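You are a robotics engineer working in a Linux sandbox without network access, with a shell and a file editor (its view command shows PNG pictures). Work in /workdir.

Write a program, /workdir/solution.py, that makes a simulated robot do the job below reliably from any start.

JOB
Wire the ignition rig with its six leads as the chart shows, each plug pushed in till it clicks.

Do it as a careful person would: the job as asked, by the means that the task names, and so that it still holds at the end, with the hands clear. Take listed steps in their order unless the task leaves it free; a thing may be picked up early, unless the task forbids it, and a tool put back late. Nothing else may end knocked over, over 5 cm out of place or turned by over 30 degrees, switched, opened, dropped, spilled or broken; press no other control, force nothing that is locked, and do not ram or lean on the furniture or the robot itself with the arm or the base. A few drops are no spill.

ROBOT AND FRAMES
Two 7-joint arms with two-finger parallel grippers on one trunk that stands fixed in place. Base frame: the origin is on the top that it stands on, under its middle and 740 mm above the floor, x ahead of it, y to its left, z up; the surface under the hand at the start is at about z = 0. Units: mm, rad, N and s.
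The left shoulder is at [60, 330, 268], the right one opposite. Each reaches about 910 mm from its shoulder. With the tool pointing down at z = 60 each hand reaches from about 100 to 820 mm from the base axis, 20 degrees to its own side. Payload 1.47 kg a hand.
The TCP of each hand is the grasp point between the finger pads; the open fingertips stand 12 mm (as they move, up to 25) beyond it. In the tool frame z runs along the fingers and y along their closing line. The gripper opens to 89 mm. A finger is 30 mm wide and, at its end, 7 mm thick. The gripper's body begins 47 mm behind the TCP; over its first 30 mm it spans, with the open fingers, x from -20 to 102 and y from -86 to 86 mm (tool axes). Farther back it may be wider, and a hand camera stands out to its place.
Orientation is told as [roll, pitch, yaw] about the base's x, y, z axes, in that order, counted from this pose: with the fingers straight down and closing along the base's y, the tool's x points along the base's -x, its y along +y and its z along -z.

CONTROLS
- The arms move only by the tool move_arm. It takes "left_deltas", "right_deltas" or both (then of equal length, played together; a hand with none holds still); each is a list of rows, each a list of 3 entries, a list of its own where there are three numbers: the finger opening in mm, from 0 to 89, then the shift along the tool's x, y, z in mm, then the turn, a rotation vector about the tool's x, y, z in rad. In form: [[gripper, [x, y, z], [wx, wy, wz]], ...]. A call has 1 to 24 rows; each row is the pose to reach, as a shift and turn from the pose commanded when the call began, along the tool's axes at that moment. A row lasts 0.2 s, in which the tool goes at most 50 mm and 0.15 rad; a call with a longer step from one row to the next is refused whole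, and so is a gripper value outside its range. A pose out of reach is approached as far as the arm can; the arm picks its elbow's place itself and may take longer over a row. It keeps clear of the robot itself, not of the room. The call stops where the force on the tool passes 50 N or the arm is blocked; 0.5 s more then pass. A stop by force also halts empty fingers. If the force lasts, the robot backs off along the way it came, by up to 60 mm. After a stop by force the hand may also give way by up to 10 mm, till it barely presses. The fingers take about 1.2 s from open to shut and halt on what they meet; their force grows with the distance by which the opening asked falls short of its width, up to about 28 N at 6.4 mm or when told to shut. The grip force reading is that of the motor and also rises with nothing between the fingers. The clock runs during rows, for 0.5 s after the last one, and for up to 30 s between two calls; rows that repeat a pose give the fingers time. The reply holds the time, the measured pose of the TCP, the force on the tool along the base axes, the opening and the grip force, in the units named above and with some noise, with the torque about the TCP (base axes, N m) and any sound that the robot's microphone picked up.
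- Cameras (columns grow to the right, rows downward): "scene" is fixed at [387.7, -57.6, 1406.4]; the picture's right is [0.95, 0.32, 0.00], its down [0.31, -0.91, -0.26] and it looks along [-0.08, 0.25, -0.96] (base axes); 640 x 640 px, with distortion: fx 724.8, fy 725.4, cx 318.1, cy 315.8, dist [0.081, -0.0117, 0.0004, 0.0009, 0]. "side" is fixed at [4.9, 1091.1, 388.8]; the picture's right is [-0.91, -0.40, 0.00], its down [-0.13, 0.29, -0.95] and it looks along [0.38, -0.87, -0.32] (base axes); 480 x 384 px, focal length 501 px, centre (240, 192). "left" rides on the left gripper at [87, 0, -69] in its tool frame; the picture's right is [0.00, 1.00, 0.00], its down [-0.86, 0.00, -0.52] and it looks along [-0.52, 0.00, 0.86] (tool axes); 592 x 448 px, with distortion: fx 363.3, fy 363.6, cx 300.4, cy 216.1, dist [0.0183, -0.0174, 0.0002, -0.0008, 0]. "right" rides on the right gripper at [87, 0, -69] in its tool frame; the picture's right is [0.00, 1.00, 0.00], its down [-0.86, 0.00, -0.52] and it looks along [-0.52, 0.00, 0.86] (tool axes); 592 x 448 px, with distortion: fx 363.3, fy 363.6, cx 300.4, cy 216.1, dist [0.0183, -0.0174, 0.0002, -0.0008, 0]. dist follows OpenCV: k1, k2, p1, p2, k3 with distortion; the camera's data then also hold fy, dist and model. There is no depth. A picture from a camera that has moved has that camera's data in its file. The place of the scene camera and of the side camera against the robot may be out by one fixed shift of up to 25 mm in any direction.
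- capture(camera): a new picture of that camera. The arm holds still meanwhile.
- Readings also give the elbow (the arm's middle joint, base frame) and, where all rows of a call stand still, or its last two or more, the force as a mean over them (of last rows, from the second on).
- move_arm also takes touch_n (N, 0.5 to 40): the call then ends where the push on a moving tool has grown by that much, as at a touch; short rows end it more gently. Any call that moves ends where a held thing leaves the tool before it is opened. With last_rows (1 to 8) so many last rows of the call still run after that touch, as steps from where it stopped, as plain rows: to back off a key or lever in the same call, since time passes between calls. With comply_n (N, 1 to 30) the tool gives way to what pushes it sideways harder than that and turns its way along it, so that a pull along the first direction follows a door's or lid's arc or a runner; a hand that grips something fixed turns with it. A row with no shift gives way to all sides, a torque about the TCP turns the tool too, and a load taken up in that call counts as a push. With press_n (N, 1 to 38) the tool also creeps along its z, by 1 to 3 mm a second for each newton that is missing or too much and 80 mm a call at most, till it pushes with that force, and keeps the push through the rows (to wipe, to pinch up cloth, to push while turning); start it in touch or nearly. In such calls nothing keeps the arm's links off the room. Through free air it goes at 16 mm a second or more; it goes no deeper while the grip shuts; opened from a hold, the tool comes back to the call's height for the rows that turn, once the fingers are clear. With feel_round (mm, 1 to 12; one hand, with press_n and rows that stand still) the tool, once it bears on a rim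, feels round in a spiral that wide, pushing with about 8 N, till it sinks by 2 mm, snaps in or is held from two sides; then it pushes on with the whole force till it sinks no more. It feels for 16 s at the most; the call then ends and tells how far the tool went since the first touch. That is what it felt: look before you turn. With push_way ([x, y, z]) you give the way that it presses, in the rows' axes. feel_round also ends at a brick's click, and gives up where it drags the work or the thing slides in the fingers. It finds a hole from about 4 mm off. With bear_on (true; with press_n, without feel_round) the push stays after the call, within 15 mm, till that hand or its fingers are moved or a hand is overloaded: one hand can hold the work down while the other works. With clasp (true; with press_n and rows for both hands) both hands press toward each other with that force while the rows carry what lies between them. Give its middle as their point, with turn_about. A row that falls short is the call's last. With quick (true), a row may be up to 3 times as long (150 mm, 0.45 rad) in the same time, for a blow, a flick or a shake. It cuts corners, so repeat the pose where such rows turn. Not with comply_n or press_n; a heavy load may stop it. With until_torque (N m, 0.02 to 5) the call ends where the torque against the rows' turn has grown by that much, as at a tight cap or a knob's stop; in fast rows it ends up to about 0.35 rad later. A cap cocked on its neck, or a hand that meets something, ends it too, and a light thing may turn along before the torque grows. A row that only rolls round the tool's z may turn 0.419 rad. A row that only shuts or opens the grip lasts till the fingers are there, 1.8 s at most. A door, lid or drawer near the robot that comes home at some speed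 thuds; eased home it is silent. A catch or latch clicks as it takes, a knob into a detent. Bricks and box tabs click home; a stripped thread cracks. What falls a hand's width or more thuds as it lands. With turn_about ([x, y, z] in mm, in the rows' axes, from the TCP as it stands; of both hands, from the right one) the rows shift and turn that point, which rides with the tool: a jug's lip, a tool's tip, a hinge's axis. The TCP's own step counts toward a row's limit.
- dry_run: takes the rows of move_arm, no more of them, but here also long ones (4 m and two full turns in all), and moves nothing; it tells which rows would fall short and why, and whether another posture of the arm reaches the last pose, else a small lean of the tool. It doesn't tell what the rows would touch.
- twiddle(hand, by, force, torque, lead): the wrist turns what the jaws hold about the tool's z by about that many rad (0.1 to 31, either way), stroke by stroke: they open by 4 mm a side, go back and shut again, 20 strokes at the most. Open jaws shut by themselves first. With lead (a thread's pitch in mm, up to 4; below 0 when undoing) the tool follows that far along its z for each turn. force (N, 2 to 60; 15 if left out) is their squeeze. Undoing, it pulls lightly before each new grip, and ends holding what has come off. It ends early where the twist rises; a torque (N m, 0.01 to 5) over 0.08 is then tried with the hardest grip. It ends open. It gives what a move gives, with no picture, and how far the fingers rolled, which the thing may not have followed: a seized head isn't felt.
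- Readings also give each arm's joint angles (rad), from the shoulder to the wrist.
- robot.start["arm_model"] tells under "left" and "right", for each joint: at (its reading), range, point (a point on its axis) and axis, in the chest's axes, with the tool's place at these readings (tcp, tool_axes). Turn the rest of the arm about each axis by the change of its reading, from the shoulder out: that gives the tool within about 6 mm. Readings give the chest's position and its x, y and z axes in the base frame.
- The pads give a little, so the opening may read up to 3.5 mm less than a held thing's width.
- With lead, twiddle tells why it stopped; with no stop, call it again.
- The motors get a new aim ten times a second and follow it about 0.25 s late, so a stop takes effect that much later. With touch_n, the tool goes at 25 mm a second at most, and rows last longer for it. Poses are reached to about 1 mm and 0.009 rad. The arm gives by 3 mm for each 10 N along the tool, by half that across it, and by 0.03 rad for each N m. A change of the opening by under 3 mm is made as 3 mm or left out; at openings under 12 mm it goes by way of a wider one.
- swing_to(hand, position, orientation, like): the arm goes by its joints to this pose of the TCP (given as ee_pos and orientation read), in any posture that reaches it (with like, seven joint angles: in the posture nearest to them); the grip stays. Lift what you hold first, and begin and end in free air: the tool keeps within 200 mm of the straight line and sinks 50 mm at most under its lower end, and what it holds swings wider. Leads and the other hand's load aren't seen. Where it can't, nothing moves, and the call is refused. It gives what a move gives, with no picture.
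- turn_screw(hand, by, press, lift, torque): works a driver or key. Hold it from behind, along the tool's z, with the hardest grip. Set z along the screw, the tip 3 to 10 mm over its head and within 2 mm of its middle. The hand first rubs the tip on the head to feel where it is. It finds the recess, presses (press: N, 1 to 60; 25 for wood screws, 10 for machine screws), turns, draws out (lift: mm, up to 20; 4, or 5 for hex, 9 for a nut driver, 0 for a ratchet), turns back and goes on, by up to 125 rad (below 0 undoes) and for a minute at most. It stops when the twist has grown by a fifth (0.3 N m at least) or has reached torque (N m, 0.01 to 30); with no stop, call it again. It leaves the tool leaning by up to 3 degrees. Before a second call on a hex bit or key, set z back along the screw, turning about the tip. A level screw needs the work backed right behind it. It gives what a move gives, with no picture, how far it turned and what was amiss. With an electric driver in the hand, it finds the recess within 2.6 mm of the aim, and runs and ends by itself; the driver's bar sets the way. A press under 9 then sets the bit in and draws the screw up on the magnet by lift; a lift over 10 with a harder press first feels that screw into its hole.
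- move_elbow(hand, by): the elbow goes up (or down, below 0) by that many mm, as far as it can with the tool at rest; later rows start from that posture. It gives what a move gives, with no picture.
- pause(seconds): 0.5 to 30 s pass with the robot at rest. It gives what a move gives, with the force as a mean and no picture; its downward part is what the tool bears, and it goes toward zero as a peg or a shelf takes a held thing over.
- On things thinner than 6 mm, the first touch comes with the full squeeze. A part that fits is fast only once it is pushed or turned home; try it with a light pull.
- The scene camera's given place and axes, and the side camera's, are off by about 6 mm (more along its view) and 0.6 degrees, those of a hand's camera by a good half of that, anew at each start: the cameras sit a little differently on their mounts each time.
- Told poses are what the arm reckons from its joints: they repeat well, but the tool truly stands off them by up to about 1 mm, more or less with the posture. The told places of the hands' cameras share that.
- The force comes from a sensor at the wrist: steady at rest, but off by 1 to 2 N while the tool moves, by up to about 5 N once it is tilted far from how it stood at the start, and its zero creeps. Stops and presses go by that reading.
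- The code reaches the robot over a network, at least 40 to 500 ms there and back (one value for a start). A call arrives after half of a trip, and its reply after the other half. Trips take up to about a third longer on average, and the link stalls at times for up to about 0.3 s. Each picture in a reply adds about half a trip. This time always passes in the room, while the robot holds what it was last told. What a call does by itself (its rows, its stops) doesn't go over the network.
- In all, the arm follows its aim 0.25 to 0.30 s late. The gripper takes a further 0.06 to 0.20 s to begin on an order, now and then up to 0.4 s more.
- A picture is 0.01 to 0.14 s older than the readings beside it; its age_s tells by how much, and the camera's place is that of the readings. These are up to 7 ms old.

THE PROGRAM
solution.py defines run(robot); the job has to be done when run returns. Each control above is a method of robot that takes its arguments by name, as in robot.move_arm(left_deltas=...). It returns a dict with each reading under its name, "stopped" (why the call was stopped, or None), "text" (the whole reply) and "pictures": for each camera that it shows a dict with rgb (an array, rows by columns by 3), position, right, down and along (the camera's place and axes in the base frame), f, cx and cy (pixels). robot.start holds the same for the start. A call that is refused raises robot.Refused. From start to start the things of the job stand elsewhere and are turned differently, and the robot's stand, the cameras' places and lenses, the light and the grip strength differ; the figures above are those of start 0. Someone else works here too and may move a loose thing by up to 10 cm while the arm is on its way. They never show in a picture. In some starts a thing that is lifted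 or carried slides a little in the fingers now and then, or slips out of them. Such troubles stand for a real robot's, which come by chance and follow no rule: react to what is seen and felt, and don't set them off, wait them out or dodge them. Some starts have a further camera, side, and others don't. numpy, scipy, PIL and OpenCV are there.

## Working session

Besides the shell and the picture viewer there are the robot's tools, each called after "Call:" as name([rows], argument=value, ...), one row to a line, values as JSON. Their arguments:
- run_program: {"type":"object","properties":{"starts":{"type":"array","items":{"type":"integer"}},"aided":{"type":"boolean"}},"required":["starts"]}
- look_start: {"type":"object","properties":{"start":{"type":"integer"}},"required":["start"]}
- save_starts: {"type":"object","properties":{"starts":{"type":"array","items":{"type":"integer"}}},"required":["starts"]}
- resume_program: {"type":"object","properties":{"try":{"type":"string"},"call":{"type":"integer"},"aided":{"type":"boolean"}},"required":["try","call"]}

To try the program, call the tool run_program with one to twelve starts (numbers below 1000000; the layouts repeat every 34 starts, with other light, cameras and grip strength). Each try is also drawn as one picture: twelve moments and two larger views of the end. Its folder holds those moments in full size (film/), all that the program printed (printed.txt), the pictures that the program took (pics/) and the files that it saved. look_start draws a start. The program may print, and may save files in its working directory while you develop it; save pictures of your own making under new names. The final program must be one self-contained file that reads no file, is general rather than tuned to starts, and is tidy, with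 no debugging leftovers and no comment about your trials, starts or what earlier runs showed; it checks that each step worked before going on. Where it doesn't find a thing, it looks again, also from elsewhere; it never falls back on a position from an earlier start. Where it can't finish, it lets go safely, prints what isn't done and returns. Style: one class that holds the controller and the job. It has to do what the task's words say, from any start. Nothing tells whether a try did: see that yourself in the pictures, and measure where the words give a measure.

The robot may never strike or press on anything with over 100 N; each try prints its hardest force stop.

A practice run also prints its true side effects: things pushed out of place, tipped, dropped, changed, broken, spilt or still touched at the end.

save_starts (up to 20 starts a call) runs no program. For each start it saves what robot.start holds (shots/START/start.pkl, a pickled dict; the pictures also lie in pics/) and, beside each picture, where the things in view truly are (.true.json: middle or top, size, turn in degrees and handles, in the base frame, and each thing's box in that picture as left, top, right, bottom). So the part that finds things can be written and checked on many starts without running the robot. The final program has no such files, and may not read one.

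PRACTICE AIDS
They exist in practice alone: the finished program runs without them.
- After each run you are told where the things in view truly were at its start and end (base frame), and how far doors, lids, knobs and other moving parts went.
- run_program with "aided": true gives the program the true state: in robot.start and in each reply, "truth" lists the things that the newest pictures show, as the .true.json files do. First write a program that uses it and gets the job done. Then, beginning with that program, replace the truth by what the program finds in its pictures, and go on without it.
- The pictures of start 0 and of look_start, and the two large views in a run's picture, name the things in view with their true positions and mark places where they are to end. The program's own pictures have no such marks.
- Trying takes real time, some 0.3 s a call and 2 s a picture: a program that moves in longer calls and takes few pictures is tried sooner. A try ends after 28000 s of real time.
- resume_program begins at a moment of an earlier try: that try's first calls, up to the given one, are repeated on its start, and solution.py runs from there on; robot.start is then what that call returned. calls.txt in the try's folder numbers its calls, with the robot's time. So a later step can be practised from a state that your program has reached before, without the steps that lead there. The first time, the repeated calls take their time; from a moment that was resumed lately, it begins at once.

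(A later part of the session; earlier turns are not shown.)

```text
1347.3    socket [0.08 0.   0.03] 1 marks, off [0.1]
1347.3    rise [-0.04 -0.05  0.5 ] 0.79 2 pic 178 [array([ 0.3, -0.6, 14.8])]
1347.3    inspect C
1347.3    socket [-0.29  0.16 -0.15] 3 marks, off [0.  0.  0.3]
1347.3    rise [-0.07  0.03  1.31] 0.84 2 pic 178 [array([ 0.7, -0.2, 11.9])]
1347.3    inspect D
1347.3    socket [-0.23  0.08 -0.03] 3 marks, off [0.1 0.2 0.2]
1347.3    rise [-0.14  0.15  0.66] 0.87 2 pic 178 [array([ 0.6, -0.1, 11.8])]
1347.3    inspect 3
1347.3    socket [-0.16  0.08  0.34] 15 marks, off [0.3 0.3 0.2 0.2 0.3 0.2 0.3 0.3 0.3 0.3 0.1 0.1 0.3 0.7 0.4]
1347.3    rise [-0.12  0.1   0.69] 0.79 2 pic 178 [array([ 0.5, -0.1, 12.4])]
1347.3    inspect switch
1347.3    socket [-0.11  0.39  0.24] 3 marks, off [0.2 0.3 0.5]
1347.3    rise [ 0.01 -0.22  0.88] 0.76 2 pic 178 []
1347.3    INSPECTED B [nan 0.8] False
1347.3    INSPECTED 1 [nan 1.1] False
1347.3    INSPECTED A [ 0. -0.] False
1347.3    INSPECTED 2 [ nan -0.2] False
1347.3    INSPECTED battery [0.4 0.5] False
1347.3    INSPECTED C [nan 1.3] False
1347.3    INSPECTED D [0.7] False
1347.3    INSPECTED 3 [nan 0.7] False
1347.3    INSPECTED switch [0.9] False
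1351.2    swing left [ 1.9  -0.95  0.    2.15  0.    1.95 -1.5 ] off [-0.03 -0.    0.01  0.    0.01  0.   -0.02] 
Not done: the red lead from battery to 3V.
Not done: the orange lead from C to 4.
Not done: the blue lead from switch to SW.

start 3: the program ran to its end; ended at 1402 s after 815 calls; force stops 0; side effects: none; picture: runs/010_start3/film.png
truly, at the start (base frame, mm): spark lead middle [695.0, 436.0, 2.0]; orange plug middle [619.0, 358.0, 7.0], turned -145.0 degrees; orange plug middle [654.0, 335.0, 7.0], turned -124.0 degrees; spark lead middle [749.0, 331.0, 2.0]; orange plug middle [671.0, 255.0, 7.0], turned -147.0 degrees; orange plug middle [705.0, 231.0, 7.0], turned -126.0 degrees; spark lead middle [108.0, -101.0, 3.0]; orange plug middle [200.0, -43.0, 7.0], turned -169.0 degrees; orange plug middle [215.0, -82.0, 7.0], turned 154.0 degrees; spark lead middle [409.0, -251.0, 2.0]; orange plug middle [407.0, -141.0, 7.0], turned -125.0 degrees; orange plug middle [448.0, -148.0, 7.0], turned -97.0 degrees; red lead middle [614.0, 464.0, 2.0]; red plug middle [536.0, 391.0, 7.0], turned -171.0 degrees; red plug middle [570.0, 367.0, 7.0], turned -129.0 degrees; blue lead middle [98.0, -44.0, 3.0]
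truly, at the end (base frame, mm): spark lead middle [400.0, 174.0, 59.0]; orange plug middle [459.0, 177.0, 52.0], turned -122.0 degrees; orange plug middle [400.0, 225.0, 52.0], turned 88.0 degrees; spark lead middle [477.0, 187.0, 107.0]; orange plug middle [530.0, 248.0, 52.0], turned 105.0 degrees; orange plug middle [380.0, 206.0, 52.0], turned -54.0 degrees; spark lead middle [334.0, 102.0, 61.0]; orange plug middle [340.0, 166.0, 52.0], turned 84.0 degrees; orange plug middle [388.0, 107.0, 52.0], turned 154.0 degrees; spark lead middle [372.0, 99.0, 73.0]; orange plug middle [317.0, 36.0, 52.0], turned 23.0 degrees; orange plug middle [360.0, 186.0, 52.0], turned -106.0 degrees; red lead middle [441.0, 246.0, 60.0]; red plug middle [419.0, 246.0, 54.0], turned -36.0 degrees; red plug middle [488.0, 301.0, 54.0], turned 24.0 degrees; blue lead middle [323.0, 97.0, 62.0]
0.46 -0.03 -0.82] 11 marks, off [0.3 0.3 0.3 0.4 0.5 0.4 0.4 0.4 1.2 1.2 1.2]
1393.0    rise [0.14 0.32 1.9 ] 0.85 3 pic 211 [array([-1.2, -0.3, 12.2])]
1393.0    inspect 3
1393.0    socket [ 0.47 -0.03 -0.83] 14 marks, off [0.3 0.3 0.3 0.3 0.4 0.6 0.5 0.4 0.4 0.4 1.2 1.2 1.3 1.2]
1393.0    rise [0.06 0.07 1.73] 0.65 2 pic 211 [array([-1. , -0. , 12.2])]
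1393.0    inspect switch
1393.0    socket [ 0.62  0.1  -0.88] 1 marks, off [0.7]
1393.0    rise [ 0.1  -0.05  1.1 ] 0.71 2 pic 211 []
1393.0    inspect SW
1393.0    socket [ 0.47  0.01 -0.78] 8 marks, off [0.3 0.3 0.4 0.4 0.4 0.4 1.3 1.2]
1393.0    rise [0.38 0.23 1.63] 0.76 3 pic 211 []
1393.0    inspect D
1393.0    socket [ 0.44  0.26 -0.63] 2 marks, off [0.2 0.7]
1393.0    rise [-0.07 -0.01 -0.63] 0.64 2 pic 211 [array([-1.5, -0.5, 12. ])]
1393.0 look left [ -25. -100.   55.] cost 2.3
1399.7    inspect B
1399.7    socket [ 0.5  -0.49  0.14] 3 marks, off [0.3 1.8 1.1]
1399.7    rise [-0.23 -0.54 -0.02] 0.52 1 pic 214 [array([-1. , -0. , 11.2])]
1399.7    inspect 1
1399.7    socket [ 0.23 -0.2  -0.3 ] 5 marks, off [0.5 0.5 1.1 1.  1.8]
1399.7    inspect 2
1399.7    socket [ 0.22 -0.34 -0.26] 8 marks, off [0.4 0.4 0.4 1.3 1.1 1.1 1.6 1.5]
1399.7    inspect C
1399.7    socket [ 0.36 -0.48  0.07] 3 marks, off [0.5 1.2 1.5]
1399.7    inspect 4
1399.7    socket [ 0.22 -0.44 -0.19] 11 marks, off [0.3 0.3 0.3 0.3 1.4 1.3 1.2 1.1 1.4 1.3 1.1]
1399.7    inspect 3
1399.7    socket [ 0.22 -0.44 -0.19] 11 marks, off [0.3 0.3 0.3 0.3 1.4 1.3 1.2 1.1 1.4 1.3 1.1]
1399.7    inspect switch
1399.7    socket [ 0.46 -0.4  -0.01] 3 marks, off [0.2 0.9 0.8]
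1399.7    rise [-0.13 -0.06  2.73] 0.69 2 pic 214 []
1399.7    inspect SW
1399.7    socket [ 0.18 -0.61 -0.02] 9 marks, off [0.3 0.4 0.4 1.5 1.4 1.3 1.1 1.  0.8]
1399.7    inspect D
1399.7    socket [ 0.36 -0.41  0.18] 3 marks, off [0.3 1.1 1.1]
1399.7    rise [-0.3  -0.06  0.99] 0.67 2 pic 214 [array([-1.4,  0.2, 11.2])]
1399.7    INSPECTED B [1.4 nan] False
1399.7    INSPECTED 1 [-0.4  nan] False
1399.7    INSPECTED A [0.4] False
1399.7    INSPECTED 2 [0.5 nan] False
1399.7    INSPECTED battery [0.8] False
1399.7    INSPECTED 3V [-1.] False
1399.7    INSPECTED C [0.2 nan] False
1399.7    INSPECTED 4 [1.9 nan] False
1399.7    INSPECTED 3 [1.7 nan] False
1399.7    INSPECTED switch [1.1 2.7] False
1399.7    INSPECTED SW [1.6 nan] False
1399.7    INSPECTED D [-0.6  1. ] False
1402.4    swing left [-0.95 -0.95  0.    2.15  0.    1.95  1.5 ] off [-0. -0.  0.  0.  0. -0. -0.]

start 4: the program ran to its end; ended at 1431 s after 791 calls; force stops 0; side effects: none; picture: runs/010_start4/film.png
truly, at the start (base frame, mm): spark lead middle [682.0, 409.0, 2.0]; orange plug middle [599.0, 339.0, 7.0], turned -151.0 degrees; orange plug middle [632.0, 312.0, 7.0], turned -130.0 degrees; spark lead middle [761.0, 336.0, 2.0]; orange plug middle [668.0, 280.0, 7.0], turned -160.0 degrees; orange plug middle [696.0, 249.0, 7.0], turned -139.0 degrees; spark lead middle [191.0, -137.0, 2.0]; orange plug middle [224.0, -33.0, 7.0], turned -144.0 degrees; orange plug middle [261.0, -53.0, 7.0], turned -116.0 degrees; spark lead middle [253.0, -192.0, 2.0]; orange plug middle [296.0, -92.0, 7.0], turned -149.0 degrees; orange plug middle [331.0, -116.0, 7.0], turned -122.0 degrees; red lead middle [547.0, 532.0, 2.0]; red plug middle [467.0, 461.0, 7.0], turned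 -173.0 degrees; red plug middle [500.0, 436.0, 7.0], turned -131.0 degrees; blue lead middle [131.0, 53.0, 2.0]
truly, at the end (base frame, mm): spark lead middle [396.0, 191.0, 65.0]; orange plug middle [399.0, 226.0, 52.0], turned -57.0 degrees; orange plug middle [459.0, 178.0, 52.0], turned -127.0 degrees; spark lead middle [472.0, 184.0, 72.0]; orange plug middle [530.0, 248.0, 52.0], turned 85.0 degrees; orange plug middle [380.0, 206.0, 52.0], turned -41.0 degrees; spark lead middle [396.0, 177.0, 79.0]; orange plug middle [340.0, 167.0, 52.0], turned 80.0 degrees; orange plug middle [388.0, 107.0, 52.0], turned 41.0 degrees; spark lead middle [376.0, 90.0, 79.0]; orange plug middle [318.0, 36.0, 52.0], turned 23.0 degrees; orange plug middle [360.0, 186.0, 54.0], turned 171.0 degrees; red lead middle [453.0, 319.0, 62.0]; red plug middle [419.0, 246.0, 55.0], turned 72.0 degrees; red plug middle [488.0, 301.0, 54.0], turned -48.0 degrees; blue lead middle [318.0, 139.0, 72.0]
5.8    rise [ 0.04  0.13 -0.34] 0.60 3 pic 189 [array([-0.5,  0.3, 11.6])]
1425.8    inspect A
1425.8    socket [-0.22 -0.16 -0.26] 2 marks, off [0.4 0.1]
1425.8    rise [0.01 0.05 0.58] 0.86 2 pic 189 [array([ 0.6, -0.6, 11.7])]
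1425.8    inspect 2
1425.8    socket [-0.07 -0.24 -0.26] 15 marks, off [0.3 0.3 0.3 0.3 0.3 0.3 0.2 0.2 0.3 0.3 0.2 0.1 0.2 0.1 0.1]
1425.8    rise [ 0.06 -0.01  0.39] 0.64 2 pic 189 [array([ 0.3,  0.1, 11.7])]
1425.8    inspect battery
1425.8    socket [-0.08 -0.48 -0.58] 1 marks, off [0.5]
1425.8    rise [-0.02  0.05  0.55] 0.86 2 pic 189 [array([ 0.6,  0.1, 14. ])]
1425.8    inspect 3V
1425.8    socket [-0.08 -0.25 -0.26] 9 marks, off [0.3 0.3 0.3 0.3 0.3 0.2 0.2 0.1 0.1]
1425.8    rise [-0.02  0.08  0.69] 0.80 3 pic 189 [array([-0.3,  0.5, 14.7])]
1425.8    inspect C
1425.8    socket [-0.05 -0.23 -0.15] 3 marks, off [0.5 0.1 0.3]
1425.8    rise [ 0.07 -0.01  0.23] 0.86 2 pic 189 [array([-0.4,  0.1, 11.5])]
1425.8    inspect 4
1425.8    socket [-0.12 -0.24 -0.14] 12 marks, off [0.3 0.3 0.3 0.4 0.2 0.3 0.3 0.4 0.2 0.1 0.1 0.1]
1425.8    rise [-0.04  0.1   1.76] 0.42 1 pic 189 [array([-0.2,  0.8, 11.5])]
1425.8    inspect D
1425.8    socket [-0.37 -0.34  0.12] 3 marks, off [0.1 0.3 0.1]
1425.8    rise [0.34 0.08 0.43] 0.88 2 pic 189 [array([ 0.5,  0. , 11.3])]
1425.8    inspect 3
1425.8    socket [-0.11 -0.24 -0.18] 15 marks, off [0.3 0.3 0.3 0.3 0.4 0.2 0.2 0.3 0.3 0.4 0.2 0.2 0.1 0.1 0.1]
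1425.8    rise [ 0.02 -0.02  2.11] 0.53 2 pic 189 [array([ 0.1, -0. , 13.6])]
1425.8    inspect switch
1425.8    socket [ 0.06 -0.25  0.16] 3 marks, off [0.3 0.1 0.2]
1425.8    rise [-0.04 -0.11 -0.04] 0.75 2 pic 189 []
1425.8    inspect SW
1425.8    socket [-0.12 -0.24 -0.1 ] 9 marks, off [0.3 0.3 0.4 0.2 0.2 0.4 0.2 0.2 0.1]
1425.8    rise [-0.06 -0.1   0.69] 0.84 1 pic 189 []
1425.8    INSPECTED B [0.6] False
1425.8    INSPECTED 1 [ nan -0.3] False
1425.8    INSPECTED A [0.7 0.6] False
1425.8    INSPECTED 2 [nan 0.4] False
1425.8    INSPECTED battery [1.1 0.6] False
1425.8    INSPECTED 3V [nan 0.7] False
1425.8    INSPECTED C [0.2] False
1425.8    INSPECTED 4 [nan] False
1425.8    INSPECTED D [0.4] False
1425.8    INSPECTED 3 [nan nan] False
1425.8    INSPECTED switch [-0.] False
1425.8    INSPECTED SW [0.7] False
1428.8    swing right [ 1.47 -0.44 -0.42  2.22 -0.34  1.32 -0.94] off [-0.05  0.    0.04  0.01  0.02 -0.01 -0.01] 
1431.3    swing right [ 0.   -0.95  0.    2.15  0.    1.95 -0.95] off [-0.02 -0.01  0.    0.    0.01 -0.   -0.01]

start 5: the program ran to its end; ended at 1307 s after 694 calls; force stops 0; side effects: none; picture: runs/010_start5/film.png
truly, at the start (base frame, mm): spark lead middle [653.0, 426.0, 2.0]; orange plug middle [591.0, 337.0, 7.0], turned -135.0 degrees; orange plug middle [629.0, 320.0, 7.0], turned -115.0 degrees; spark lead middle [766.0, 304.0, 2.0]; orange plug middle [664.0, 265.0, 7.0], turned -170.0 degrees; orange plug middle [686.0, 229.0, 7.0], turned -149.0 degrees; spark lead middle [159.0, -180.0, 4.0]; orange plug middle [188.0, -72.0, 7.0], turned -26.0 degrees; orange plug middle [226.0, -95.0, 7.0], turned -118.0 degrees; spark lead middle [201.0, -179.0, 2.0]; orange plug middle [275.0, -98.0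, 7.0], turned -160.0 degrees; orange plug middle [299.0, -132.0, 7.0], turned -151.0 degrees; red lead middle [492.0, 476.0, 2.0]; red plug middle [400.0, 421.0, 7.0], turned 177.0 degrees; red plug middle [429.0, 390.0, 7.0], turned -141.0 degrees; blue lead middle [112.0, 62.0, 2.0]
truly, at the end (base frame, mm): spark lead middle [402.0, 177.0, 57.0]; orange plug middle [459.0, 177.0, 52.0], turned -124.0 degrees; orange plug middle [399.0, 226.0, 52.0], turned 83.0 degrees; spark lead middle [466.0, 245.0, 103.0]; orange plug middle [530.0, 248.0, 52.0], turned 96.0 degrees; orange plug middle [380.0, 206.0, 52.0], turned -46.0 degrees; spark lead middle [304.0, 131.0, 71.0]; orange plug middle [317.0, 36.0, 52.0], turned 101.0 degrees; orange plug middle [360.0, 186.0, 52.0], turned 34.0 degrees; spark lead middle [338.0, 120.0, 59.0]; orange plug middle [388.0, 107.0, 52.0], turned 29.0 degrees; orange plug middle [340.0, 167.0, 53.0], turned -6.0 degrees; red lead middle [441.0, 297.0, 143.0]; red plug middle [488.0, 301.0, 54.0], turned -68.0 degrees; red plug middle [419.0, 245.0, 54.0], turned -129.0 degrees; blue lead middle [315.0, 109.0, 63.0]
  0.  ] 12 marks, off [0.1 0.3 0.2 0.2 0.1 0.1 0.1 0.2 0.3 0.3 0.3 0.2]
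1298.6    inspect A
1298.6    socket [-0.15 -0.41 -0.14] 3 marks, off [0.2 0.2 0.3]
1298.6    rise [-0.01 -0.03 -0.02] 0.92 1 pic 175 [array([ 0.7,  1.2, 11.9])]
1298.6    inspect 2
1298.6    socket [-0.03 -0.25 -0.02] 13 marks, off [0.1 0.3 0.2 0.2 0.1 0.1 0.1 0.2 0.3 0.3 0.2 0.2 0.2]
1298.6    inspect battery
1298.6    socket [-0.06 -0.5  -0.23] 3 marks, off [0.3 0.2 0.5]
1298.6    rise [-0.02  0.04  1.36] 0.70 1 pic 175 [array([ 0.5,  1.5, 14. ])]
1298.6    inspect 3V
1298.6    socket [-0.06 -0.26 -0.01] 9 marks, off [0.1 0.3 0.2 0.1 0.1 0.1 0.3 0.3 0.3]
1298.6    inspect 3
1298.6    socket [-0.05 -0.24 -0.02] 10 marks, off [0.3 0.2 0.2 0.1 0.1 0.2 0.3 0.3 0.2 0.2]
1298.6 look left [ -25. -100.   55.] cost 2.1
1304.3    inspect B
1304.3    socket [-0.31 -0.77 -0.34] 3 marks, off [0.4 0.2 0.6]
1304.3    rise [ 0.12 -0.07  0.13] 0.94 2 pic 178 [array([ 0.8,  1. , 12.1])]
1304.3    inspect A
1304.3    socket [-0.28 -0.76 -0.51] 3 marks, off [0.5 0.2 0.6]
1304.3    rise [ 0.01 -0.02  0.03] 0.97 3 pic 178 [array([ 0.8,  1.5, 12.2])]
1304.3    inspect C
1304.3    socket [-0.32 -0.66 -0.19] 3 marks, off [0.4 0.2 0.5]
1304.3    rise [0.23 0.06 0.02] 0.94 2 pic 178 [array([ 0.7,  1.4, 11.9])]
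1304.3    inspect 4
1304.3    socket [-0.37 -0.64 -0.2 ] 11 marks, off [0.4 0.2 0.3 0.6 0.5 0.5 0.7 0.6 0.6 0.3 0.3]
1304.3    rise [ 0.06 -0.06  1.03] 0.50 1 pic 178 [array([ 0.7,  1.9, 12.9])]
1304.3    inspect D
1304.3    socket [-0.25 -0.58 -0.06] 3 marks, off [0.4 0.3 0.5]
1304.3    inspect 3
1304.3    socket [-0.37 -0.68 -0.17] 14 marks, off [0.3 0.4 0.2 0.3 0.6 0.4 0.5 0.6 0.7 0.4 0.6 0.5 0.3 0.3]
1304.3    rise [-0.03  0.11  0.63] 0.62 2 pic 178 [array([ 0.8,  1.2, 11.9])]
1304.3    inspect switch
1304.3    socket [-0.21 -0.69  0.02] 2 marks, off [0.4 0.4]
1304.3    inspect SW
1304.3    socket [-0.38 -0.56 -0.19] 8 marks, off [0.3 0.3 0.6 0.5 0.6 0.6 0.4 0.4]
1304.3    INSPECTED B [0.1 0.1] False
1304.3    INSPECTED 1 [nan] False
1304.3    INSPECTED A [-0.  0.] False
1304.3    INSPECTED 2 [nan] False
1304.3    INSPECTED battery [1.4] False
1304.3    INSPECTED 3V [nan] False
1304.3    INSPECTED C [0.] False
1304.3    INSPECTED 4 [nan] False
1304.3    INSPECTED D [nan] False
1304.3    INSPECTED 3 [nan 0.6] False
1304.3    INSPECTED switch [nan] False
1304.3    INSPECTED SW [nan] False
1307.3    swing left [-0.95 -0.95  0.    2.15  0.    1.95 -1.5 ] off [ 0.05 -0.01 -0.02  0.   -0.02 -0.    0.04]

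start 7: the program ran to its end; ended at 1288 s after 706 calls; force stops 0; side effects: none; picture: runs/010_start7/film.png
truly, at the start (base frame, mm): spark lead middle [711.0, 417.0, 2.0]; orange plug middle [620.0, 357.0, 7.0], turned -157.0 degrees; orange plug middle [650.0, 327.0, 7.0], turned -136.0 degrees; spark lead middle [807.0, 295.0, 2.0]; orange plug middle [732.0, 216.0, 7.0], turned -144.0 degrees; orange plug middle [767.0, 194.0, 7.0], turned -123.0 degrees; spark lead middle [112.0, -114.0, 2.0]; orange plug middle [157.0, -14.0, 7.0], turned -150.0 degrees; orange plug middle [191.0, -39.0, 7.0], turned -123.0 degrees; spark lead middle [226.0, -241.0, 2.0]; orange plug middle [266.0, -139.0, 7.0], turned -148.0 degrees; orange plug middle [302.0, -162.0, 7.0], turned -120.0 degrees; red lead middle [551.0, 475.0, 2.0]; red plug middle [450.0, 442.0, 7.0], turned 164.0 degrees; red plug middle [471.0, 405.0, 7.0], turned -154.0 degrees; blue lead middle [22.0, 87.0, 2.0]
truly, at the end (base frame, mm): spark lead middle [474.0, 234.0, 75.0]; orange plug middle [400.0, 225.0, 52.0], turned 51.0 degrees; orange plug middle [459.0, 177.0, 52.0], turned -144.0 degrees; spark lead middle [458.0, 197.0, 67.0]; orange plug middle [530.0, 248.0, 52.0], turned 105.0 degrees; orange plug middle [380.0, 206.0, 52.0], turned 36.0 degrees; spark lead middle [403.0, 174.0, 66.0]; orange plug middle [340.0, 166.0, 52.0], turned 35.0 degrees; orange plug middle [388.0, 107.0, 52.0], turned 35.0 degrees; spark lead middle [315.0, 109.0, 64.0]; orange plug middle [318.0, 36.0, 52.0], turned 0.0 degrees; orange plug middle [360.0, 186.0, 52.0], turned 85.0 degrees; red lead middle [479.0, 252.0, 140.0]; red plug middle [488.0, 301.0, 55.0],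 turned -121.0 degrees; red plug middle [419.0, 245.0, 54.0], turned -154.0 degrees; blue lead middle [276.0, 144.0, 54.0]
.3 0.2 0.3 0.3 0.3 0.2 0.1]
1282.7    rise [-0.12  0.01 -0.01] 0.67 3 pic 182 [array([ 1.3, -0.7, 11.5])]
1282.7    inspect A
1282.7    socket [-0.27  0.25 -0.3 ] 2 marks, off [0.2 0.4]
1282.7    rise [-0.02 -0.01  0.24] 0.76 2 pic 182 [array([ 1. , -0.1, 11.8])]
1282.7    inspect 2
1282.7    socket [-0.36  0.2  -0.08] 14 marks, off [0.1 0.2 0.2 0.7 0.3 0.3 0.2 0.3 0.2 0.3 0.3 0.2 0.2 0.2]
1282.7    rise [-0.05  0.27  0.3 ] 0.63 2 pic 182 [array([ 1.1,  0.1, 11.6])]
1282.7    inspect battery
1282.7    socket [-0.29  0.03 -0.36] 1 marks, off [0.4]
1282.7    rise [-0.01  0.14  0.83] 0.89 2 pic 182 [array([ 1. ,  0.4, 14.8])]
1282.7    inspect 3V
1282.7    socket [-0.36  0.17 -0.1 ] 9 marks, off [0.1 0.2 0.2 0.3 0.3 0.2 0.3 0.3 0.3]
1282.7    rise [-0.13  0.08 -0.1 ] 0.83 3 pic 182 [array([ 0.4, -0.4, 13.6])]
1282.7    inspect C
1282.7    socket [-0.23  0.09 -0.24] 3 marks, off [0.1 0.  0.2]
1282.7    rise [0.08 0.11 0.73] 0.84 2 pic 182 [array([ 0.7,  0.2, 11.7])]
1282.7    inspect 4
1282.7    socket [-0.43  0.17  0.02] 11 marks, off [0.2 0.7 0.4 0.2 0.3 0.2 0.2 0.3 0.2 0.2 0.3]
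1282.7    rise [0.   0.13 2.04] 0.48 1 pic 182 [array([ 0.9, -0.4, 11.5])]
1282.7    inspect D
1282.7    socket [-0.19 -0.02 -0.17] 3 marks, off [0.1 0.  0.2]
1282.7    rise [0.08 0.1  0.98] 0.58 2 pic 182 [array([ 1.6, -0.2, 11.6])]
1282.7    inspect 3
1282.7    socket [-0.43  0.17  0.02] 14 marks, off [0.2 0.2 0.7 0.4 0.3 0.2 0.3 0.3 0.2 0.3 0.3 0.2 0.2 0.3]
1282.7    rise [ 0.06  0.07 -0.13] 0.44 2 pic 182 [array([ 1. , -0.2, 11.5])]
1282.7    inspect switch
1282.7    socket [-0.04  0.08 -0.06] 3 marks, off [0.2 0.2 0.1]
1282.7    rise [-0.23 -0.05  0.93] 0.71 2 pic 182 []
1282.7    inspect SW
1282.7    socket [-0.41  0.16  0.01] 8 marks, off [0.8 0.4 0.2 0.2 0.2 0.2 0.2 0.3]
1282.7    rise [0.02 0.17 4.45] 0.49 1 pic 182 []
1282.7    INSPECTED B [-0.5  0.5] False
1282.7    INSPECTED 1 [nan -0.] False
1282.7    INSPECTED A [nan 0.2] False
1282.7    INSPECTED 2 [nan 0.3] False
1282.7    INSPECTED battery [1.5 0.8] False
1282.7    INSPECTED 3V [ nan -0.1] False
1282.7    INSPECTED C [0.7] False
1282.7    INSPECTED 4 [nan] False
1282.7    INSPECTED D [1.] False
1282.7    INSPECTED 3 [nan nan] False
1282.7    INSPECTED switch [0.9] False
1282.7    INSPECTED SW [nan] False
1285.6    swing right [ 1.32 -0.42 -0.29  2.22 -0.32  1.3  -0.97] off [-0.04  0.    0.03  0.    0.02 -0.01 -0.01] 
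1287.9    swing right [ 0.   -0.95  0.    2.15  0.    1.95 -0.98] off [-0. -0.  0.  0.  0. -0. -0.]

start 6: the program ran to its end; ended at 1372 s after 779 calls; force stops 0; side effects: none; picture: runs/010_start6/film.png
truly, at the start (base frame, mm): spark lead middle [109.0, 142.0, 2.0]; orange plug middle [183.0, 64.0, 7.0], turned -60.0 degrees; orange plug middle [201.0, 83.0, 7.0], turned 5.0 degrees; spark lead middle [196.0, 194.0, 2.0]; orange plug middle [263.0, 107.0, 7.0], turned -63.0 degrees; orange plug middle [290.0, 139.0, 7.0], turned -42.0 degrees; spark lead middle [666.0, -432.0, 2.0]; orange plug middle [606.0, -340.0, 7.0], turned -93.0 degrees; orange plug middle [645.0, -325.0, 7.0], turned -65.0 degrees; spark lead middle [798.0, -293.0, 2.0]; orange plug middle [712.0, -225.0, 7.0], turned -74.0 degrees; orange plug middle [744.0, -198.0, 7.0], turned -47.0 degrees; red lead middle [101.0, 47.0, 2.0]; red plug middle [124.0, -59.0, 7.0], turned -113.0 degrees; red plug middle [161.0, -40.0, 7.0], turned -84.0 degrees; blue lead middle [570.0, -558.0, 2.0]
truly, at the end (base frame, mm): spark lead middle [321.0, -136.0, 65.0]; orange plug middle [388.0, -107.0, 52.0], turned -47.0 degrees; orange plug middle [340.0, -166.0, 52.0], turned -151.0 degrees; spark lead middle [311.0, -98.0, 83.0]; orange plug middle [318.0, -36.0, 52.0], turned 176.0 degrees; orange plug middle [360.0, -186.0, 52.0], turned 78.0 degrees; spark lead middle [387.0, -210.0, 75.0]; orange plug middle [459.0, -177.0, 52.0], turned -59.0 degrees; orange plug middle [400.0, -226.0, 52.0], turned 96.0 degrees; spark lead middle [457.0, -266.0, 78.0]; orange plug middle [529.0, -248.0, 52.0], turned 83.0 degrees; orange plug middle [380.0, -206.0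, 52.0], turned -175.0 degrees; red lead middle [270.0, -144.0, 57.0]; red plug middle [321.0, -147.0, 54.0], turned 98.0 degrees; red plug middle [265.0, -78.0, 55.0], turned 115.0 degrees; blue lead middle [489.0, -233.0, 111.0]
.59] 0.90 3 pic 197 [array([ 0.1,  0.5, 11.4])]
1368.4    inspect 1
1368.4    socket [-0.21  0.11 -0.27] 9 marks, off [0.1 0.3 0.2 0.1 2.  0.2 0.3 0.2 0.5]
1368.4    rise [0.06 0.01 0.22] 0.63 3 pic 197 [array([ 0.3,  0.7, 11.4])]
1368.4    inspect A
1368.4    socket [-0.06 -0.18 -0.27] 2 marks, off [0.1 0.2]
1368.4    rise [-0.11  0.01  0.25] 0.91 2 pic 197 [array([ 0.8,  0.9, 11.4])]
1368.4    inspect 2
1368.4    socket [-0.2   0.06 -0.24] 12 marks, off [0.1 0.2 0.2 0.3 0.1 2.1 0.2 0.  0.2 0.2 0.5 0.2]
1368.4    rise [-0.12 -0.16 -0.23] 0.46 2 pic 197 [array([ 0.5,  0.5, 11.4])]
1368.4    inspect battery
1368.4    socket [ 0.1  -0.18 -0.34] 2 marks, off [0.1 0.4]
1368.4    rise [-0.07 -0.03  0.87] 0.53 2 pic 197 [array([ 0.3,  1. , 14.5])]
1368.4    inspect 3V
1368.4    socket [-0.26  0.11 -0.25] 7 marks, off [0.1 0.2 0.2 0.1 1.9 0.3 0.3]
1368.4    rise [ 0.08 -0.05 -0.21] 0.62 3 pic 197 [array([ 1.2, -0.1, 13.4])]
1368.4    inspect C
1368.4    socket [-0.07 -0.14 -0.19] 3 marks, off [0.1 0.  0.2]
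1368.4    rise [-0.07  0.1   0.27] 0.73 2 pic 197 [array([ 0.4,  1.2, 11.4])]
1368.4    inspect 4
1368.4    socket [-0.16  0.03 -0.21] 9 marks, off [0.2 0.1 2.1 0.2 0.  0.2 0.5 0.2 0.2]
1368.4    rise [ 0.13 -0.05  1.47] 0.68 1 pic 197 [array([ 0.9,  0.2, 11.4])]
1368.4    inspect D
1368.4    socket [ 0.09 -0.03 -0.1 ] 2 marks, off [0.2 0.3]
1368.4    rise [-0.05  0.08  0.06] 0.66 2 pic 197 [array([-0.5,  0.8, 11.3])]
1368.4    inspect 3
1368.4    socket [-0.17  0.03 -0.21] 12 marks, off [0.2 0.2 0.1 0.2 2.1 0.2 0.  0.2 0.2 0.5 0.2 0.2]
1368.4    rise [-0.15 -0.09 -0.34] 0.50 2 pic 197 [array([ 0.7,  0.4, 11.4])]
1368.4    inspect switch
1368.4    socket [-0.09  0.05 -0.03] 3 marks, off [0.2 0.1 0.2]
1368.4    rise [ 0.08 -0.1  -0.06] 0.75 2 pic 197 []
1368.4    inspect SW
1368.4    socket [-0.11  0.02 -0.23] 8 marks, off [0.3 0.2 0.2 0.1 0.2 0.4 0.1 0.2]
1368.4    rise [ 0.01 -0.01 -1.19] 0.68 1 pic 197 []
1368.4    INSPECTED B [nan 0.6] False
1368.4    INSPECTED 1 [nan 0.2] False
1368.4    INSPECTED A [-0.   0.2] False
1368.4    INSPECTED 2 [nan nan] False
1368.4    INSPECTED battery [-0. nan] False
1368.4    INSPECTED 3V [ nan -0.2] False
1368.4    INSPECTED C [nan 0.3] False
1368.4    INSPECTED 4 [nan 1.5] False
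1368.4    INSPECTED D [0.1] False
1368.4    INSPECTED 3 [nan nan] False
1368.4    INSPECTED switch [-0.1] False
1368.4    INSPECTED SW [-1.2] False
1371.5    swing right [-0.95 -0.95  0.    2.15  0.    1.95  1.5 ] off [-0. -0.  0.  0. -0.  0. -0.]

start 11: the program ran to its end; ended at 2571 s after 1290 calls; force stops 1, the hardest at 50 N; side effects: none; picture: runs/010_start11/film.png
truly, at the start (base frame, mm): spark lead middle [138.0, 106.0, 2.0]; orange plug middle [204.0, 19.0, 7.0], turned -64.0 degrees; orange plug middle [232.0, 50.0, 7.0], turned -43.0 degrees; spark lead middle [225.0, 205.0, 2.0]; orange plug middle [279.0, 110.0, 7.0], turned -71.0 degrees; orange plug middle [311.0, 138.0, 7.0], turned -50.0 degrees; spark lead middle [625.0, -451.0, 2.0]; orange plug middle [532.0, -393.0, 7.0], turned -68.0 degrees; orange plug middle [561.0, -363.0, 7.0], turned -41.0 degrees; spark lead middle [793.0, -241.0, 2.0]; orange plug middle [695.0, -191.0, 7.0], turned -63.0 degrees; orange plug middle [721.0, -158.0, 7.0], turned -35.0 degrees; red lead middle [104.0, 21.0, 2.0]; red plug middle [119.0, -85.0, 7.0], turned -116.0 degrees; red plug middle [159.0, -72.0, 7.0], turned -75.0 degrees; blue lead middle [536.0, -548.0, 2.0]
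truly, at the end (base frame, mm): spark lead middle [340.0, -86.0, 80.0]; orange plug middle [340.0, -166.0, 52.0], turned 102.0 degrees; orange plug middle [388.0, -107.0, 52.0], turned -52.0 degrees; spark lead middle [326.0, -91.0, 106.0]; orange plug middle [317.0, -36.0, 52.0], turned 152.0 degrees; orange plug middle [360.0, -186.0, 52.0], turned 52.0 degrees; spark lead middle [472.0, -233.0, 69.0]; orange plug middle [400.0, -226.0, 52.0], turned 124.0 degrees; orange plug middle [459.0, -177.0, 52.0], turned -44.0 degrees; spark lead middle [449.0, -258.0, 78.0]; orange plug middle [529.0, -248.0, 52.0], turned 75.0 degrees; orange plug middle [380.0, -206.0, 52.0], turned -176.0 degrees; red lead middle [299.0, -92.0, 36.0]; red plug middle [320.0, -147.0, 55.0], turned -24.0 degrees; red plug middle [287.0, -59.0, 23.0], turned 68.0 degrees; blue lead middle [454.0, -323.0, 67.0]
 0.  ] 
2567.5    inspect B
2567.5    socket [0.12 0.19 0.16] 3 marks, off [0.3 0.2 0.2]
2567.5    rise [-0.03  0.01  0.69] 0.87 3 pic 342 [array([-0.7, -1.1, 11.3])]
2567.5    inspect 1
2567.5    socket [-0.06  0.12 -0.06] 11 marks, off [0.2 0.2 0.1 1.5 0.1 0.1 0.  0.3 0.3 0.2 0.2]
2567.5    rise [ 0.07 -0.03  0.11] 0.66 3 pic 342 [array([-0.4, -0.6, 11.5])]
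2567.5    inspect A
2567.5    socket [-0.07  0.14  0.09] 3 marks, off [0.3 0.3 0.2]
2567.5    rise [-0.03 -0.02  0.85] 0.75 2 pic 342 [array([-0.8, -0.8, 11.4])]
2567.5    inspect 2
2567.5    socket [-0.04  0.03  0.02] 14 marks, off [0.3 0.2 0.1 1.6 0.4 0.2 0.1 0.  0.1 0.2 0.3 0.2 0.2 0.2]
2567.5    rise [-0.05 -0.02  0.26] 0.58 2 pic 342 [array([-0.2, -0.7, 11.5])]
2567.5    inspect 3V
2567.5    socket [-0.09  0.1  -0.01] 8 marks, off [0.3 0.2 0.2 0.1 0.1 0.2 0.3 0.2]
2567.5    rise [ 0.08 -0.05  0.85] 0.55 3 pic 342 [array([-0.6, -1.4, 14.5])]
2567.5    inspect C
2567.5    socket [0.26 0.16 0.17] 3 marks, off [0.1 0.2 0.1]
2567.5    rise [-0.11 -0.01  0.21] 0.82 2 pic 342 [array([-0.5, -0.3, 11.3])]
2567.5    inspect 4
2567.5    socket [-0.01  0.05 -0.01] 12 marks, off [0.1 1.5 0.4 0.3 0.2 0.1 0.1 0.2 0.3 0.2 0.2 0.2]
2567.5    rise [ 0.06 -0.04 -0.04] 0.59 1 pic 342 [array([ 0.2, -1.1, 11.5])]
2567.5    inspect D
2567.5    socket [0.23 0.17 0.11] 3 marks, off [0.2 0.3 0.2]
2567.5    rise [-0.06  0.01  0.19] 0.58 2 pic 342 [array([-1.1, -0.5, 11.4])]
2567.5    inspect 3
2567.5    socket [-0.03  0.04  0.02] 15 marks, off [0.2 0.1 1.5 0.4 0.4 0.2 0.1 0.1 0.1 0.2 0.3 0.2 0.2 0.2 0.1]
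2567.5    rise [-0.1  -0.07 -0.02] 0.68 2 pic 342 [array([ 0. , -0.9, 11.5])]
2567.5    inspect switch
2567.5    socket [ 0.08  0.18 -0.08] 2 marks, off [0.4 0.2]
2567.5    rise [-0.05  0.    0.52] 0.78 2 pic 342 []
2567.5    inspect SW
2567.5    socket [ 0.02  0.05 -0.05] 9 marks, off [1.5 0.4 0.3 0.1 0.1 0.1 0.2 0.2 0.2]
2567.5    rise [-0.26 -0.04 -0.6 ] 0.71 1 pic 342 []
2567.5    INSPECTED B [nan 0.7] False
2567.5    INSPECTED 1 [nan 0.1] False
2567.5    INSPECTED A [1.2 0.9] False
2567.5    INSPECTED 2 [nan 0.3] False
2567.5    INSPECTED 3V [nan nan] False
2567.5    INSPECTED C [nan 0.2] False
2567.5    INSPECTED 4 [nan -0.] False
2567.5    INSPECTED D [0.2] False
2567.5    INSPECTED 3 [nan -0.] False
2567.5    INSPECTED switch [0.5] False
2567.5    INSPECTED SW [-0.6] False
2571.2    swing right [-0.95 -0.95  0.    2.15  0.    1.95  1.5 ] off [ 0. -0.  0.  0.  0.  0.  0.] 
Not done: the red lead from battery to 3V.

start 15: the program ran to its end; ended at 1518 s after 871 calls; force stops 0; side effects: none; picture: runs/010_start15/film.png
truly, at the start (base frame, mm): spark lead middle [95.0, 111.0, 2.0]; orange plug middle [186.0, 51.0, 7.0], turned -44.0 degrees; orange plug middle [202.0, 90.0, 7.0], turned -23.0 degrees; spark lead middle [250.0, 141.0, 2.0]; orange plug middle [352.0, 104.0, 7.0], turned -30.0 degrees; orange plug middle [359.0, 146.0, 7.0], turned -10.0 degrees; spark lead middle [729.0, -439.0, 2.0]; orange plug middle [635.0, -382.0, 7.0], turned -67.0 degrees; orange plug middle [664.0, -351.0, 7.0], turned -40.0 degrees; spark lead middle [743.0, -344.0, 2.0]; orange plug middle [664.0, -269.0, 7.0], turned -79.0 degrees; orange plug middle [698.0, -245.0, 7.0], turned -52.0 degrees; red lead middle [103.0, -53.0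, 2.0]; red plug middle [135.0, -155.0, 7.0], turned -107.0 degrees; red plug middle [172.0, -135.0, 7.0], turned -65.0 degrees; blue lead middle [612.0, -461.0, 2.0]
truly, at the end (base frame, mm): spark lead middle [299.0, -123.0, 116.0]; orange plug middle [317.0, -36.0, 52.0], turned 5.0 degrees; orange plug middle [360.0, -186.0, 52.0], turned 88.0 degrees; spark lead middle [320.0, -162.0, 77.0]; orange plug middle [388.0, -107.0, 52.0], turned -29.0 degrees; orange plug middle [340.0, -166.0, 52.0], turned 18.0 degrees; spark lead middle [450.0, -206.0, 72.0]; orange plug middle [530.0, -248.0, 52.0], turned 79.0 degrees; orange plug middle [380.0, -206.0, 52.0], turned 92.0 degrees; spark lead middle [432.0, -237.0, 65.0]; orange plug middle [459.0, -178.0, 52.0], turned 44.0 degrees; orange plug middle [400.0, -226.0, 52.0], turned 39.0 degrees; red lead middle [273.0, -143.0, 53.0]; red plug middle [320.0, -146.0, 54.0], turned 91.0 degrees; red plug middle [264.0, -78.0, 54.0], turned 78.0 degrees; blue lead middle [421.0, -309.0, 52.0]
1.23 -0.15] 11 marks, off [0.2 0.3 0.3 0.4 0.8 0.4 0.3 1.  1.  0.5 0.5]
1514.9    rise [-0.14  0.04  0.11] 0.74 3 pic 226 [array([ 1.6,  0.4, 12. ])]
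1514.9    inspect battery
1514.9    socket [-0.23  0.45  0.62] 2 marks, off [0.8 0.3]
1514.9    rise [-0.15 -0.06  0.76] 0.81 2 pic 226 [array([ 0.1,  1.1, 13.2])]
1514.9    inspect 3V
1514.9    socket [-1.02  1.21 -0.08] 8 marks, off [0.2 0.3 0.4 0.9 0.4 1.  1.  0.4]
1514.9    rise [-0.41 -0.04 -0.11] 0.59 3 pic 226 [array([ 1.4,  0.6, 13.9])]
1514.9    inspect C
1514.9    socket [-0.92  0.52 -0.  ] 3 marks, off [0.2 0.6 0.2]
1514.9    rise [-0.07  0.34 -0.16] 0.65 2 pic 226 [array([ 1.7,  0.4, 11.8])]
1514.9    inspect 4
1514.9    socket [-1.09  1.08 -0.13] 13 marks, off [0.1 0.1 0.2 0.1 0.7 0.3 0.3 0.4 0.4 0.6 0.6 0.6 0.6]
1514.9    rise [ 0.22  0.01 -0.32] 0.51 1 pic 226 [array([ 2.2, -0.1, 12. ])]
1514.9    inspect D
1514.9    socket [-0.89  0.55 -0.05] 3 marks, off [0.5 0.3 0.2]
1514.9    rise [-0.06  0.44  0.06] 0.83 2 pic 226 [array([ 1.9,  1.1, 11.9])]
1514.9    inspect 3
1514.9    socket [-1.09  1.15 -0.19] 16 marks, off [0.1 0.2 0.2 0.2 0.1 0.8 0.8 0.3 0.3 0.4 0.4 1.  0.5 0.6 0.6 0.6]
1514.9    rise [ 0.13  0.17 -0.57] 0.79 2 pic 226 [array([ 2. ,  0.1, 12. ])]
1514.9    inspect switch
1514.9    socket [-1.08  1.22 -0.31] 3 marks, off [0.3 0.8 0.6]
1514.9    rise [ 0.09  0.17 -0.88] 0.58 2 pic 226 []
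1514.9    inspect SW
1514.9    socket [-1.09  1.04 -0.1 ] 10 marks, off [0.1 0.1 0.1 0.7 0.3 0.4 0.5 0.6 0.6 0.6]
1514.9    rise [0. 0. 0.] 0.00 1 pic 226 []
1514.9    inspect A
1514.9    socket [-0.6   0.26  0.53] 2 marks, off [0.3 0.3]
1514.9    rise [-0.1   0.    0.49] 0.86 2 pic 226 [array([ 0.7,  1.2, 11.3])]
1514.9    inspect 2
1514.9    socket [-1.06  1.24 -0.21] 14 marks, off [0.2 0.2 0.2 0.3 0.4 0.8 0.4 0.3 0.4 1.  1.  0.5 0.5 0.5]
1514.9    rise [-0.06  0.11 -0.6 ] 0.72 2 pic 226 [array([ 1.8,  0.2, 12. ])]
1514.9    INSPECTED B [0.4 0.1] False
1514.9    INSPECTED 1 [nan 0.1] False
1514.9    INSPECTED battery [-0.3  0.8] False
1514.9    INSPECTED 3V [ 0.1 -0.1] False
1514.9    INSPECTED C [ 0.7 -0.2] False
1514.9    INSPECTED 4 [0.4 nan] False
1514.9    INSPECTED D [0.4 0.1] False
1514.9    INSPECTED 3 [-0.1 -0.6] False
1514.9    INSPECTED switch [ 0.1 -0.9] False
1514.9    INSPECTED SW [nan nan] False
1514.9    INSPECTED A [0.1 0.5] False
1514.9    INSPECTED 2 [-0.4 -0.6] False
1517.9    swing right [-0.95 -0.95  0.    2.15  0.    1.95  1.5 ] off [ 0.   -0.01  0.    0.    0.    0.   -0.  ]
```

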